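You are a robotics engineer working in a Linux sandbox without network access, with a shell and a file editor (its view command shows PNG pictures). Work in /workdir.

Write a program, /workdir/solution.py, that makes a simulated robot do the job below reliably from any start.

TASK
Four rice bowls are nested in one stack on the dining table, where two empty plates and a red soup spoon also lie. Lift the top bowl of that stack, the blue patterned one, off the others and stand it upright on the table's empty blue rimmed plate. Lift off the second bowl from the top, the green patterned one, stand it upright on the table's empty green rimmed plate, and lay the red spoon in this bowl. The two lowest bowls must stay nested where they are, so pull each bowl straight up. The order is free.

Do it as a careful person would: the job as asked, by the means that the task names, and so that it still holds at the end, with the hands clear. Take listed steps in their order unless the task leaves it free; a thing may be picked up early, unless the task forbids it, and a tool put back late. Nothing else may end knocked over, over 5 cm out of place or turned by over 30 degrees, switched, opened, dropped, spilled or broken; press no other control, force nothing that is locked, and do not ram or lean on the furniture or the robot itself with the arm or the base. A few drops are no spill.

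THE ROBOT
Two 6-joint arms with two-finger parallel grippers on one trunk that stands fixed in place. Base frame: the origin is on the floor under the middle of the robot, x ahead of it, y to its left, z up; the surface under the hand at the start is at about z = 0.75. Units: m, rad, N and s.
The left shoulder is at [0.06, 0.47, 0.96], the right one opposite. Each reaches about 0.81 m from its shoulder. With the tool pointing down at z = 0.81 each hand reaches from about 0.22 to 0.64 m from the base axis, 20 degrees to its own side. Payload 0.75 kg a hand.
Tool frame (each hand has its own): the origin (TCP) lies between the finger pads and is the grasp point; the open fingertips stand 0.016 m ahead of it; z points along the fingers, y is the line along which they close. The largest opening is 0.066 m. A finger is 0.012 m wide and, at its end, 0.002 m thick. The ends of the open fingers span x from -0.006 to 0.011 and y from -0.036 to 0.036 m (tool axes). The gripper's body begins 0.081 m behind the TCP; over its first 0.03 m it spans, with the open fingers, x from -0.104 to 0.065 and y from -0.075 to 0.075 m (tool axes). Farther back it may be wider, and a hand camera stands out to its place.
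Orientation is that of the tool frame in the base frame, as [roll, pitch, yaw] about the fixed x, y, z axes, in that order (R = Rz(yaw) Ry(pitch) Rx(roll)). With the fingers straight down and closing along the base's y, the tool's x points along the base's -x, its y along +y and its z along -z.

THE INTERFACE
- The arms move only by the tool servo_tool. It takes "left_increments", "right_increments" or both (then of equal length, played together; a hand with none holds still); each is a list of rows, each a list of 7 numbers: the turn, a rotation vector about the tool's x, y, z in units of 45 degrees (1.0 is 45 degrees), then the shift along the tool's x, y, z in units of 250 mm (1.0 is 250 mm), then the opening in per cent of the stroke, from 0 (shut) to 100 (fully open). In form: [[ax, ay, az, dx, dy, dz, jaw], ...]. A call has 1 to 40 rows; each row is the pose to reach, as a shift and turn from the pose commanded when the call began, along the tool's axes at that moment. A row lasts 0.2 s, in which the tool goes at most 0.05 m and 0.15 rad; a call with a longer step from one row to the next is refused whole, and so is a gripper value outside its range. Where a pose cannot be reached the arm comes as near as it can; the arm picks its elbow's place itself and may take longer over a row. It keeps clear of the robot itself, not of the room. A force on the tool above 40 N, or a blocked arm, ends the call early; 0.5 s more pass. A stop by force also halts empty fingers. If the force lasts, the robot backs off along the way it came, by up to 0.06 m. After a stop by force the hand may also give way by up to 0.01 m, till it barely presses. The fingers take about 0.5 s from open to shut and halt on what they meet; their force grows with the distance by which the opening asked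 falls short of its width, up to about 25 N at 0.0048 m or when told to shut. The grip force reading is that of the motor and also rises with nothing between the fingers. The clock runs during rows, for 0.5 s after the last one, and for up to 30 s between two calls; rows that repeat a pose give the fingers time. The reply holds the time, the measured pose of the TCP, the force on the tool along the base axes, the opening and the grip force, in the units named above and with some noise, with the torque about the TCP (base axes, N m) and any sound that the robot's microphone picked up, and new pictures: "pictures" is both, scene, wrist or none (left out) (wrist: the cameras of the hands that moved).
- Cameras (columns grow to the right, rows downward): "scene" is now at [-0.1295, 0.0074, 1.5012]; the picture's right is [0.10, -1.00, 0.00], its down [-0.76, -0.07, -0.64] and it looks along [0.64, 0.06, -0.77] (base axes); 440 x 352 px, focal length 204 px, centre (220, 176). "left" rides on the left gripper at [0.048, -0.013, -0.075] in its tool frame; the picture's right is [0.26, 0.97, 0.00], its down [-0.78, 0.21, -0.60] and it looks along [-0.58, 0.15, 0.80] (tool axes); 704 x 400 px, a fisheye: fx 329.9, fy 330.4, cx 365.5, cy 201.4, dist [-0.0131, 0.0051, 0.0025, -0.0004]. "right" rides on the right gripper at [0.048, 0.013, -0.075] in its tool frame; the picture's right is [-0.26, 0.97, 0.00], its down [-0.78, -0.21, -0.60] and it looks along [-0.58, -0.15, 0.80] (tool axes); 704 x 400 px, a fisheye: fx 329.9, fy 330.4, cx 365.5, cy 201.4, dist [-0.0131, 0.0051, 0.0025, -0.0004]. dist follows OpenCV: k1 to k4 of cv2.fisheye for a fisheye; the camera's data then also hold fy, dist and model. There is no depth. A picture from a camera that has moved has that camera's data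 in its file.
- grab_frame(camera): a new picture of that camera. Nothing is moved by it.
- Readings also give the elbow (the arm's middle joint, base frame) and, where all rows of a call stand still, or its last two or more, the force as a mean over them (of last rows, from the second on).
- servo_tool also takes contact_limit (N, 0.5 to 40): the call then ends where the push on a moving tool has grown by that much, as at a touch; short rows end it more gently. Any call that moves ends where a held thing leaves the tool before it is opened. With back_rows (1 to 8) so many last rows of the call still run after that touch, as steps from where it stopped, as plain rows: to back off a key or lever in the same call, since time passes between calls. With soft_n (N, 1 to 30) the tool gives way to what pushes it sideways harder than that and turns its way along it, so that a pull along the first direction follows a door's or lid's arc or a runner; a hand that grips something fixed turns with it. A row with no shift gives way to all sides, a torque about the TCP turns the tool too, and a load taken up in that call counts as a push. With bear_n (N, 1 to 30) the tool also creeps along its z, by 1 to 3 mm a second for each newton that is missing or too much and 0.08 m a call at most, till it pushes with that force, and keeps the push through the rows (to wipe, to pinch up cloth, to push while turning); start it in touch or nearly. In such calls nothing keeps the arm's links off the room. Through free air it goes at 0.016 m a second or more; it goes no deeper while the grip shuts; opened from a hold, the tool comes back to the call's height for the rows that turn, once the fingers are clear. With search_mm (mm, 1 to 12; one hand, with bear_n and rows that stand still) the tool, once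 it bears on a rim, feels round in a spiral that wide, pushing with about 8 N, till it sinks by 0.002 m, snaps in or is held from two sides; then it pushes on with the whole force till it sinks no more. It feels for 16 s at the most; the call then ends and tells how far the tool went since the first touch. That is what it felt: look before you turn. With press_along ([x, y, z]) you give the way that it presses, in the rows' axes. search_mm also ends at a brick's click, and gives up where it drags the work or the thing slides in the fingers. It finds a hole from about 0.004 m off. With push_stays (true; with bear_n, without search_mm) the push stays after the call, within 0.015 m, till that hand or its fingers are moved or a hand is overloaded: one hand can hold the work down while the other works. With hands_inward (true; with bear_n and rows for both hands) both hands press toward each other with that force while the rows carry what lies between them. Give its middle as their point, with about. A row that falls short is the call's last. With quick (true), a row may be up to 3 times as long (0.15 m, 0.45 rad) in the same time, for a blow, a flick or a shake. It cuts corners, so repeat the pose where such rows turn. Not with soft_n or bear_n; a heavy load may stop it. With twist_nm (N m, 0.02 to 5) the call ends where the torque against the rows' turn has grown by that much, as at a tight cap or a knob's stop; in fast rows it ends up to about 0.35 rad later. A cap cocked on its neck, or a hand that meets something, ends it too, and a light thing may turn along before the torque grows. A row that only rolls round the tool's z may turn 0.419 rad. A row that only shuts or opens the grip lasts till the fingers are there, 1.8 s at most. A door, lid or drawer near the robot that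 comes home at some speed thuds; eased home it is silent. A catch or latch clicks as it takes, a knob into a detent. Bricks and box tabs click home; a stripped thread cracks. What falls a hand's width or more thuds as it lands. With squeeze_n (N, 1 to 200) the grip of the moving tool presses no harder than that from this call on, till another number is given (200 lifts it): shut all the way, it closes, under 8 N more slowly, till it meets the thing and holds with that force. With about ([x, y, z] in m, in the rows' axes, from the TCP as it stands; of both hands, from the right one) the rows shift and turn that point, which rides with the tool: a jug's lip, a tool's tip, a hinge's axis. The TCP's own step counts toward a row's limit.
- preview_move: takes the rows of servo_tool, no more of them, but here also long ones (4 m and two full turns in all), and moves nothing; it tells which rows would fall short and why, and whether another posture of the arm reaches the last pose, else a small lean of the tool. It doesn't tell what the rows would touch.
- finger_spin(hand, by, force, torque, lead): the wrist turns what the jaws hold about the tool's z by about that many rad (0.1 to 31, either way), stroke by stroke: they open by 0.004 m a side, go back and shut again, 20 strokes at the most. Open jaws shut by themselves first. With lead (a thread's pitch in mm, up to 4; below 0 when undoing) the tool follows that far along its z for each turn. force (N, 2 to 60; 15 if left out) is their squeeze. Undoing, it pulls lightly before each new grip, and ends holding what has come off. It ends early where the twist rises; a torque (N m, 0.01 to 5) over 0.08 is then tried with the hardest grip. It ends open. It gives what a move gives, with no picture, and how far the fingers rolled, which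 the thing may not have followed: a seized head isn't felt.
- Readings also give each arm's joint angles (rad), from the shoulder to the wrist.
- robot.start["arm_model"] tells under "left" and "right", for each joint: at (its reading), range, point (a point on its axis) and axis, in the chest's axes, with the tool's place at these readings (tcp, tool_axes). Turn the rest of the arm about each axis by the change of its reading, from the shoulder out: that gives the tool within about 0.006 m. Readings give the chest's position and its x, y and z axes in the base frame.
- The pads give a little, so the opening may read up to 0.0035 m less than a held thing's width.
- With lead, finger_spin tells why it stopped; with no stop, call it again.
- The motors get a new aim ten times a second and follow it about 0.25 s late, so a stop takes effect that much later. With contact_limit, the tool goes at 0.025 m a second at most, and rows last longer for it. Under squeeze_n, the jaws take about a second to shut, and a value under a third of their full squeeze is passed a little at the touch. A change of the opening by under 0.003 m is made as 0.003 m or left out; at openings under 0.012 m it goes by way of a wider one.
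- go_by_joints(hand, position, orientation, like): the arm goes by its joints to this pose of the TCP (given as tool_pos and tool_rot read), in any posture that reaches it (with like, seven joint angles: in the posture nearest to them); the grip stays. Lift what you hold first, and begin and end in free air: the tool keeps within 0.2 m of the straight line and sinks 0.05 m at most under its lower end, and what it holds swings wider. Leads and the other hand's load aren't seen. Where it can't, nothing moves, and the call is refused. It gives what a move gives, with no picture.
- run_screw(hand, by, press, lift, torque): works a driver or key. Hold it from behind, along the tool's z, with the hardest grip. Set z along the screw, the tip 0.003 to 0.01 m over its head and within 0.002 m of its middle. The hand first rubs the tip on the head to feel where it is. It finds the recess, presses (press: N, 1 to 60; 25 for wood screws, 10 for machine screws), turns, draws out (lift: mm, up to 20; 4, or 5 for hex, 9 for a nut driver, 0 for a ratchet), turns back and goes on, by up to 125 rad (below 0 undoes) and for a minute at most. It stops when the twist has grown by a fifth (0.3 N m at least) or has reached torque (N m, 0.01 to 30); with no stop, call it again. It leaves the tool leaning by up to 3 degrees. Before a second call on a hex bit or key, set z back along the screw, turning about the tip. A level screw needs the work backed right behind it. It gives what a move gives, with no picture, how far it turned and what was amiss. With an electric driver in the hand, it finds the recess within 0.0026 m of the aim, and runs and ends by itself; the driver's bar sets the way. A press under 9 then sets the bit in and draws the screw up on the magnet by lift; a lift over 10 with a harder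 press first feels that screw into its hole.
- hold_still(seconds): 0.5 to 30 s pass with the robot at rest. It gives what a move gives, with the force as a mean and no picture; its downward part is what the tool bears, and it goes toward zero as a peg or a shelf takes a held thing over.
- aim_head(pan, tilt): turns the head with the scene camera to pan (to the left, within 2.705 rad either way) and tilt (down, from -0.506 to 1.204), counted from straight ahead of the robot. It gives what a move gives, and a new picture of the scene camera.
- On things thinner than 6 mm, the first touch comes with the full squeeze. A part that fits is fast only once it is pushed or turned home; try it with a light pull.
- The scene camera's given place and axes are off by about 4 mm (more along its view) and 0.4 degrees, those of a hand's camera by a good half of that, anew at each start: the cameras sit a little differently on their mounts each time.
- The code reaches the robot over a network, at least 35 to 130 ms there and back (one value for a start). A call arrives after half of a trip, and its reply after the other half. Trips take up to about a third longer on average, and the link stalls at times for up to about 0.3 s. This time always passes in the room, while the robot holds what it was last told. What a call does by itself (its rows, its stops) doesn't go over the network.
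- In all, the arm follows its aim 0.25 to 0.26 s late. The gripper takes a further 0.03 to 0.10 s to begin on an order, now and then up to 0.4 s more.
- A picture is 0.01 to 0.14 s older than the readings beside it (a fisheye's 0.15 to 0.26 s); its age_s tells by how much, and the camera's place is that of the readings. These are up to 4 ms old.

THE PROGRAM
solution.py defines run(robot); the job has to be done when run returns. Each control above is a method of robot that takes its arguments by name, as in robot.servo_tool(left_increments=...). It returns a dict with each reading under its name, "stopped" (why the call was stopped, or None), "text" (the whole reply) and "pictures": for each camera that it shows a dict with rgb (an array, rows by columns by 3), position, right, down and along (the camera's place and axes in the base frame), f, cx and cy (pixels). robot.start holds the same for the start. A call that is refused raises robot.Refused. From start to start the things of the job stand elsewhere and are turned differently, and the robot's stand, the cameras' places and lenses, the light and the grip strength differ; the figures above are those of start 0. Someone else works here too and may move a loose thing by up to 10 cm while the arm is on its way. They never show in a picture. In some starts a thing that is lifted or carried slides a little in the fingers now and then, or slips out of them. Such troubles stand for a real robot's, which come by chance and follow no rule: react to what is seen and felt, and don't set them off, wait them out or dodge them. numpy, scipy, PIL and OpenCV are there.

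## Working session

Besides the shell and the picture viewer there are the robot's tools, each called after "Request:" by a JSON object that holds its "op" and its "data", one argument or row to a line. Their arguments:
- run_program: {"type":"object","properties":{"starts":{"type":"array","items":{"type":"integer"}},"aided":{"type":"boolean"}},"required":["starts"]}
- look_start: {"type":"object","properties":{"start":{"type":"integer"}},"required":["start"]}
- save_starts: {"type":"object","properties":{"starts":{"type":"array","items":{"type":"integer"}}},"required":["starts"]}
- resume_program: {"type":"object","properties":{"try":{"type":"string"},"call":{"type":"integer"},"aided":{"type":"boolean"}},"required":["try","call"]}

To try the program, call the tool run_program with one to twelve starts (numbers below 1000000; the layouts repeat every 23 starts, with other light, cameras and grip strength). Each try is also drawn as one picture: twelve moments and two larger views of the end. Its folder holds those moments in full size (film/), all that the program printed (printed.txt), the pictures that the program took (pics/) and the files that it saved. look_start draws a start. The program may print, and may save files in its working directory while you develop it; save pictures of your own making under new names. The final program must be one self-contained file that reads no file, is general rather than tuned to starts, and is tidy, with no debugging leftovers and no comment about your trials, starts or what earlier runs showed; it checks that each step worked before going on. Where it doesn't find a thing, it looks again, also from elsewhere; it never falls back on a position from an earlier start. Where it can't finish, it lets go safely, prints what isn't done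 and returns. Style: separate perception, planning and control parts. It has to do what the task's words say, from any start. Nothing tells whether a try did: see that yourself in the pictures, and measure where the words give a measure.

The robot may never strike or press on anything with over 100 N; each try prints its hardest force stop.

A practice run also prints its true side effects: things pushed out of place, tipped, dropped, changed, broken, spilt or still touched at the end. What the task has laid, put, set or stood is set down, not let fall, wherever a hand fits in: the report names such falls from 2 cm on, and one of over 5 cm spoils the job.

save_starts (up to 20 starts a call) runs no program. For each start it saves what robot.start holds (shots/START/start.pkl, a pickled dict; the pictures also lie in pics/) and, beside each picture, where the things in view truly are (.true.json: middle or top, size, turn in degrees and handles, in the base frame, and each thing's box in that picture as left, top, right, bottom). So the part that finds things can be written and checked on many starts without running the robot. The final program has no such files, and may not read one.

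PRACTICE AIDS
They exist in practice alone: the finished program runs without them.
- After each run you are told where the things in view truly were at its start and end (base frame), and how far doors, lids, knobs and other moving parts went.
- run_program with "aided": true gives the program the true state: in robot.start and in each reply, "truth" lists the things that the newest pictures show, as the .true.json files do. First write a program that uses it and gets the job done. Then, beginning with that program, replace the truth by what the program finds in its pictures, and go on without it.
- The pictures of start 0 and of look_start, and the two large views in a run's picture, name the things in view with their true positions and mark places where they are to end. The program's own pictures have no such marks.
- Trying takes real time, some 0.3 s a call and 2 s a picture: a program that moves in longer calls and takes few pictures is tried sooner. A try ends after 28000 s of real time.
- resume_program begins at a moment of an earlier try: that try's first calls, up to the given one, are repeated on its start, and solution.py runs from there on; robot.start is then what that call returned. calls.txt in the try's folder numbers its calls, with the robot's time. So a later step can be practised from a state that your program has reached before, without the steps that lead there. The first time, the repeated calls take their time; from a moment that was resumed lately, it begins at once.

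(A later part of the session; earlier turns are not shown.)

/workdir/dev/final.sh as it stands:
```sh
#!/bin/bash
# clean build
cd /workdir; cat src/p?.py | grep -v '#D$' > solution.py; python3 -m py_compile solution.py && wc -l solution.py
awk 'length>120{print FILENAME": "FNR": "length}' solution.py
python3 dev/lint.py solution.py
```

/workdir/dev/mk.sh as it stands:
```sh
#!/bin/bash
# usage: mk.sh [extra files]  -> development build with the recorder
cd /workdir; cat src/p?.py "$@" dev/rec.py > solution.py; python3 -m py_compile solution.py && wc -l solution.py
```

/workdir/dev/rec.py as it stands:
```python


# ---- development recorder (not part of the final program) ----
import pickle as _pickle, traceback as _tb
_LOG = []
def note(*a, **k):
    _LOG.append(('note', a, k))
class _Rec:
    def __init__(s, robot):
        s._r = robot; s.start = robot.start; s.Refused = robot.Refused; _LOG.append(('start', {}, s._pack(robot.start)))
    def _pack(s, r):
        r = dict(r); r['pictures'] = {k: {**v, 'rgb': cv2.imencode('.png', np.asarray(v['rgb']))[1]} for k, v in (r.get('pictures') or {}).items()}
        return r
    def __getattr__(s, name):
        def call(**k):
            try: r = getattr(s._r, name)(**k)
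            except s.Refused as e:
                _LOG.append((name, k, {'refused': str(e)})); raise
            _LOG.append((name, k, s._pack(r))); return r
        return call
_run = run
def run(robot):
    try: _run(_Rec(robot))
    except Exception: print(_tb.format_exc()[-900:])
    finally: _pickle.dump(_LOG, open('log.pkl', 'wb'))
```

Request:
{"op": "run_program", "data": {
  "starts": [3,6,10,18,21],
  "aided": true
}}

```text
start 3: the program ran to its end; ended at 249 s after 163 calls; force stops 0; side effects: none; picture: runs/042_start3/film.png
truly, at the start (base frame, m): blue flower rice bowl middle [0.37, 0.01, 0.81], turned 90.0 degrees; blue rimmed side plate middle [0.365, -0.155, 0.761], turned 90.0 degrees; green flower rice bowl middle [0.37, 0.01, 0.789], turned 90.0 degrees; green rimmed side plate middle [0.355, 0.196, 0.761], turned 87.0 degrees; melamine soup spoon middle [0.511, 0.11, 0.763], turned 106.0 degrees; red blessing rice bowl middle [0.37, 0.01, 0.8], turned 90.0 degrees; brown blessing rice bowl middle [0.37, 0.01, 0.779], turned 90.0 degrees; china soup spoon middle [0.378, -0.26, 0.763], turned -180.0 degrees; gas can lock lever middle [0.557, -0.082, 0.803], slid to 0.0 (shut 0.0, open 0.025); cassette stove knob middle [0.559, -0.14, 0.79], turned to 0.0 degrees (shut 0.0, open 160.0); green sauce dish middle [0.5, -0.29, 0.76], turned 90.0 degrees; red lacquer chopstick middle [0.42, 0.296, 0.753], turned -180.0 degrees; red lacquer chopstick middle [0.42, 0.31, 0.753], turned -180.0 degrees; stove gas cartridge middle [0.705, -0.142, 0.855], turned -90.0 degrees; clay hot pot middle [0.7, 0.02, 0.89], turned 180.0 degrees
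truly, at the end (base frame, m): blue flower rice bowl middle [0.366, -0.158, 0.784], turned 89.0 degrees; blue rimmed side plate middle [0.365, -0.155, 0.761], turned 90.0 degrees; green flower rice bowl middle [0.355, 0.196, 0.784], turned 89.0 degrees; green rimmed side plate middle [0.355, 0.196, 0.761], turned 87.0 degrees; melamine soup spoon middle [0.322, 0.178, 0.802], turned -156.0 degrees; red blessing rice bowl middle [0.364, 0.006, 0.789], turned 90.0 degrees; brown blessing rice bowl middle [0.364, 0.006, 0.779], turned 90.0 degrees; china soup spoon middle [0.378, -0.26, 0.763], turned -180.0 degrees; red lacquer chopstick middle [0.42, 0.31, 0.753], turned -180.0 degrees; red lacquer chopstick middle [0.42, 0.296, 0.753], turned -180.0 degrees; bamboo chopstick middle [0.42, -0.49, 0.753], turned -180.0 degrees; bamboo chopstick middle [0.42, -0.504, 0.753], turned -180.0 degrees; green sauce dish middle [0.5, -0.29, 0.76], turned 90.0 degrees; china soup spoon middle [0.378, 0.54, 0.763], turned -180.0 degrees; brown sauce dish middle [0.5, 0.51, 0.76], turned 90.0 degrees; soy sauce cap middle [0.65, -0.52, 0.905], turned 110.0 degrees
truly, parts that move: gas can lock lever slides from 0 (shut) to 25 (open) mm: 0 at the start, 0 to 0 on the way, 0 at the end; cassette stove knob turns from 0 (shut) to 160 (open) degrees: 0 at the start, 0 to 0 on the way, 0 at the end
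Note: from the top the bowls are blue, red, green, brown; the red one is lifted aside and then nested in the lowest one.
dip 82 lean 48 down 0.96

start 6: the program ran to its end; ended at 304 s after 203 calls; force stops 0; side effects: none; picture: runs/042_start6/film.png
truly, at the start (base frame, m): blue flower rice bowl middle [0.42, 0.06, 0.81], turned 89.0 degrees; blue rimmed side plate middle [0.415, -0.105, 0.761], turned 90.0 degrees; green flower rice bowl middle [0.42, 0.06, 0.789], turned 90.0 degrees; green rimmed side plate middle [0.415, 0.23, 0.761], turned 90.0 degrees; melamine soup spoon middle [0.553, 0.216, 0.763], turned 126.0 degrees; red blessing rice bowl middle [0.42, 0.06, 0.8], turned 90.0 degrees; brown blessing rice bowl middle [0.42, 0.06, 0.779], turned 90.0 degrees; china soup spoon middle [0.428, -0.21, 0.763], turned -180.0 degrees; gas can lock lever middle [0.607, -0.032, 0.803], slid to 0.0 (shut 0.0, open 0.025); cassette stove knob middle [0.609, -0.09, 0.79], turned to 0.0 degrees (shut 0.0, open 160.0); green sauce dish middle [0.55, -0.24, 0.76], turned 90.0 degrees; red lacquer chopstick middle [0.47, 0.346, 0.753], turned -180.0 degrees; red lacquer chopstick middle [0.47, 0.36, 0.753], turned -180.0 degrees; stove gas cartridge middle [0.755, -0.092, 0.855], turned -90.0 degrees; clay hot pot middle [0.75, 0.07, 0.89], turned 180.0 degrees
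truly, at the end (base frame, m): blue flower rice bowl middle [0.415, -0.105, 0.784], turned 88.0 degrees; blue rimmed side plate middle [0.414, -0.103, 0.761], turned 89.0 degrees; green flower rice bowl middle [0.413, 0.231, 0.784], turned 89.0 degrees; green rimmed side plate middle [0.415, 0.23, 0.761], turned 90.0 degrees; melamine soup spoon middle [0.437, 0.254, 0.798], turned 44.0 degrees; red blessing rice bowl middle [0.415, 0.058, 0.789], turned 89.0 degrees; brown blessing rice bowl middle [0.415, 0.058, 0.779], turned 89.0 degrees; red lacquer chopstick middle [0.47, 0.346, 0.753], turned -180.0 degrees; red lacquer chopstick middle [0.47, 0.36, 0.753], turned -180.0 degrees; bamboo chopstick middle [0.47, -0.44, 0.753], turned -180.0 degrees; bamboo chopstick middle [0.47, -0.454, 0.753], turned -180.0 degrees; china soup spoon middle [0.428, -0.21, 0.763], turned -180.0 degrees; green sauce dish middle [0.55, -0.24, 0.76], turned 90.0 degrees; china soup spoon middle [0.428, 0.59, 0.763], turned -180.0 degrees; brown sauce dish middle [0.55, 0.56, 0.76], turned 90.0 degrees; soy sauce cap middle [0.7, -0.47, 0.905], turned 110.0 degrees
truly, parts that move: gas can lock lever slides from 0 (shut) to 25 (open) mm: 0 at the start, 0 to 0 on the way, 0 at the end; cassette stove knob turns from 0 (shut) to 160 (open) degrees: 0 at the start, 0 to 0 on the way, 0 at the end
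Note: from the top the bowls are blue, red, green, brown; the red one is lifted aside and then nested in the lowest one.
dip 62 lean 40 down 0.98
Trouble: the right hand lost its hold; the bowl is looked for and taken again.

start 10: the program ran to its end; ended at 249 s after 166 calls; force stops 0; side effects: none; picture: runs/042_start10/film.png
truly, at the start (base frame, m): blue flower rice bowl middle [0.42, 0.06, 0.81], turned 90.0 degrees; blue rimmed side plate middle [0.415, -0.105, 0.761], turned 90.0 degrees; green flower rice bowl middle [0.42, 0.06, 0.789], turned 90.0 degrees; green rimmed side plate middle [0.405, 0.226, 0.761], turned 78.0 degrees; melamine soup spoon middle [0.539, 0.241, 0.763], turned 93.0 degrees; red blessing rice bowl middle [0.42, 0.06, 0.8], turned 90.0 degrees; brown blessing rice bowl middle [0.42, 0.06, 0.779], turned 90.0 degrees; china soup spoon middle [0.428, -0.21, 0.763], turned -180.0 degrees; gas can lock lever middle [0.607, -0.032, 0.803], slid to 0.0 (shut 0.0, open 0.025); cassette stove knob middle [0.609, -0.09, 0.79], turned to 0.0 degrees (shut 0.0, open 160.0); green sauce dish middle [0.55, -0.24, 0.76], turned 90.0 degrees; red lacquer chopstick middle [0.47, 0.346, 0.753], turned -180.0 degrees; red lacquer chopstick middle [0.47, 0.36, 0.753], turned -180.0 degrees; stove gas cartridge middle [0.755, -0.092, 0.855], turned -90.0 degrees
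truly, at the end (base frame, m): blue flower rice bowl middle [0.415, -0.109, 0.784], turned 90.0 degrees; blue rimmed side plate middle [0.415, -0.105, 0.761], turned 90.0 degrees; green flower rice bowl middle [0.403, 0.228, 0.784], turned 90.0 degrees; green rimmed side plate middle [0.405, 0.226, 0.761], turned 78.0 degrees; melamine soup spoon middle [0.373, 0.199, 0.803], turned -132.0 degrees; red blessing rice bowl middle [0.415, 0.054, 0.789], turned 91.0 degrees; brown blessing rice bowl middle [0.415, 0.054, 0.779], turned 91.0 degrees; red lacquer chopstick middle [0.47, 0.346, 0.753], turned -180.0 degrees; red lacquer chopstick middle [0.47, 0.36, 0.753], turned -180.0 degrees; bamboo chopstick middle [0.47, -0.44, 0.753], turned -180.0 degrees; bamboo chopstick middle [0.47, -0.454, 0.753], turned -180.0 degrees; china soup spoon middle [0.428, -0.21, 0.763], turned -180.0 degrees; green sauce dish middle [0.55, -0.24, 0.76], turned 90.0 degrees; china soup spoon middle [0.428, 0.59, 0.763], turned -180.0 degrees; brown sauce dish middle [0.55, 0.56, 0.76], turned 90.0 degrees; soy sauce cap middle [0.7, -0.47, 0.905], turned 110.0 degrees
truly, parts that move: gas can lock lever slides from 0 (shut) to 25 (open) mm: 0 at the start, 0 to 0 on the way, 0 at the end; cassette stove knob turns from 0 (shut) to 160 (open) degrees: 0 at the start, 0 to 0 on the way, 0 at the end
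Note: from the top the bowls are blue, red, green, brown; the red one is lifted aside and then nested in the lowest one.
dip 82 lean 42 down 0.98

start 18: the program ran to its end; ended at 347 s after 213 calls; force stops 0; side effects: none; picture: runs/042_start18/film.png
truly, at the start (base frame, m): blue flower rice bowl middle [0.37, 0.01, 0.81], turned 89.0 degrees; blue rimmed side plate middle [0.365, -0.155, 0.761], turned 90.0 degrees; green flower rice bowl middle [0.37, 0.01, 0.789], turned 90.0 degrees; green rimmed side plate middle [0.361, 0.183, 0.761], turned -99.0 degrees; melamine soup spoon middle [0.489, -0.058, 0.763], turned -95.0 degrees; red blessing rice bowl middle [0.37, 0.01, 0.8], turned 90.0 degrees; brown blessing rice bowl middle [0.37, 0.01, 0.779], turned 90.0 degrees; red lacquer chopstick middle [0.42, 0.296, 0.753], turned -180.0 degrees; red lacquer chopstick middle [0.42, 0.31, 0.753], turned -180.0 degrees; china soup spoon middle [0.378, -0.26, 0.763], turned -180.0 degrees; gas can lock lever middle [0.557, -0.082, 0.803], slid to 0.0 (shut 0.0, open 0.025); cassette stove knob middle [0.559, -0.14, 0.79], turned to 0.0 degrees (shut 0.0, open 160.0); clay hot pot middle [0.7, 0.02, 0.89], turned 180.0 degrees; green sauce dish middle [0.5, -0.29, 0.76], turned 90.0 degrees; brown sauce dish middle [0.5, 0.51, 0.76], turned 90.0 degrees; china soup spoon middle [0.378, 0.54, 0.763], turned -180.0 degrees
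truly, at the end (base frame, m): blue flower rice bowl middle [0.363, -0.158, 0.784], turned 44.0 degrees; blue rimmed side plate middle [0.365, -0.155, 0.761], turned 90.0 degrees; green flower rice bowl middle [0.36, 0.186, 0.784], turned 89.0 degrees; green rimmed side plate middle [0.361, 0.183, 0.761], turned -99.0 degrees; melamine soup spoon middle [0.32, 0.198, 0.804], turned 163.0 degrees; red blessing rice bowl middle [0.357, 0.007, 0.789], turned 90.0 degrees; brown blessing rice bowl middle [0.357, 0.007, 0.779], turned 90.0 degrees; china soup spoon middle [0.378, -0.26, 0.763], turned -180.0 degrees; red lacquer chopstick middle [0.42, 0.31, 0.753], turned -180.0 degrees; red lacquer chopstick middle [0.42, 0.296, 0.753], turned -180.0 degrees; bamboo chopstick middle [0.42, -0.49, 0.753], turned -180.0 degrees; bamboo chopstick middle [0.42, -0.504, 0.753], turned -180.0 degrees; green sauce dish middle [0.5, -0.29, 0.76], turned 90.0 degrees; china soup spoon middle [0.378, 0.54, 0.763], turned -180.0 degrees; brown sauce dish middle [0.5, 0.51, 0.76], turned 90.0 degrees; cassette stove knob middle [0.559, -0.14, 0.79], turned to 0.0 degrees (shut 0.0, open 160.0)
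truly, parts that move: gas can lock lever slides from 0 (shut) to 25 (open) mm: 0 at the start, 0 to 0 on the way, 0 at the end; cassette stove knob turns from 0 (shut) to 160 (open) degrees: 0 at the start, 0 to 0 on the way, 0 at the end
Note: from the top the bowls are blue, red, green, brown; the red one is lifted aside and then nested in the lowest one.
Trouble: the right hand lost its hold; the bowl is looked for and taken again.
dip 82 lean 59 down 0.91

start 21: the program ran to its end; ended at 239 s after 163 calls; force stops 0; side effects: none; picture: runs/042_start21/film.png
truly, at the start (base frame, m): blue flower rice bowl middle [0.42, 0.01, 0.81], turned 90.0 degrees; blue rimmed side plate middle [0.415, -0.155, 0.761], turned 90.0 degrees; green flower rice bowl middle [0.42, 0.01, 0.789], turned 90.0 degrees; green rimmed side plate middle [0.415, 0.18, 0.761], turned 90.0 degrees; melamine soup spoon middle [0.57, 0.126, 0.763], turned 81.0 degrees; red blessing rice bowl middle [0.42, 0.01, 0.8], turned 90.0 degrees; brown blessing rice bowl middle [0.42, 0.01, 0.779], turned 90.0 degrees; china soup spoon middle [0.428, -0.26, 0.763], turned -180.0 degrees; gas can lock lever middle [0.607, -0.082, 0.803], slid to 0.0 (shut 0.0, open 0.025); cassette stove knob middle [0.609, -0.14, 0.79], turned to 0.0 degrees (shut 0.0, open 160.0); red lacquer chopstick middle [0.47, 0.296, 0.753], turned -180.0 degrees; red lacquer chopstick middle [0.47, 0.31, 0.753], turned -180.0 degrees; green sauce dish middle [0.55, -0.29, 0.76], turned 90.0 degrees
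truly, at the end (base frame, m): blue flower rice bowl middle [0.414, -0.158, 0.784], turned 91.0 degrees; blue rimmed side plate middle [0.415, -0.155, 0.761], turned 90.0 degrees; green flower rice bowl middle [0.413, 0.182, 0.784], turned 90.0 degrees; green rimmed side plate middle [0.415, 0.18, 0.761], turned 90.0 degrees; melamine soup spoon middle [0.405, 0.173, 0.813], turned -133.0 degrees; red blessing rice bowl middle [0.415, 0.006, 0.789], turned 91.0 degrees; brown blessing rice bowl middle [0.415, 0.006, 0.779], turned 91.0 degrees; china soup spoon middle [0.428, -0.26, 0.763], turned -180.0 degrees; red lacquer chopstick middle [0.47, 0.31, 0.753], turned -180.0 degrees; red lacquer chopstick middle [0.47, 0.296, 0.753], turned -180.0 degrees; bamboo chopstick middle [0.47, -0.49, 0.753], turned -180.0 degrees; bamboo chopstick middle [0.47, -0.504, 0.753], turned -180.0 degrees; china soup spoon middle [0.428, 0.54, 0.763], turned -180.0 degrees; green sauce dish middle [0.55, -0.29, 0.76], turned 90.0 degrees; brown sauce dish middle [0.55, 0.51, 0.76], turned 90.0 degrees; cassette stove knob middle [0.609, -0.14, 0.79], turned to 0.0 degrees (shut 0.0, open 160.0)
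truly, parts that move: gas can lock lever slides from 0 (shut) to 25 (open) mm: 0 at the start, 0 to 0 on the way, 0 at the end; cassette stove knob turns from 0 (shut) to 160 (open) degrees: 0 at the start, 0 to 0 on the way, 0 at the end
Note: from the top the bowls are blue, red, green, brown; the red one is lifted aside and then nested in the lowest one.
dip 82 lean 37 down 0.99
Trouble: the spoon has moved in the fingers; its way into the bowl is planned anew.
```

```bash
cd /workdir && dev/final.sh && dev/mk.sh
```

```text
1936 solution.py
1991 solution.py
```

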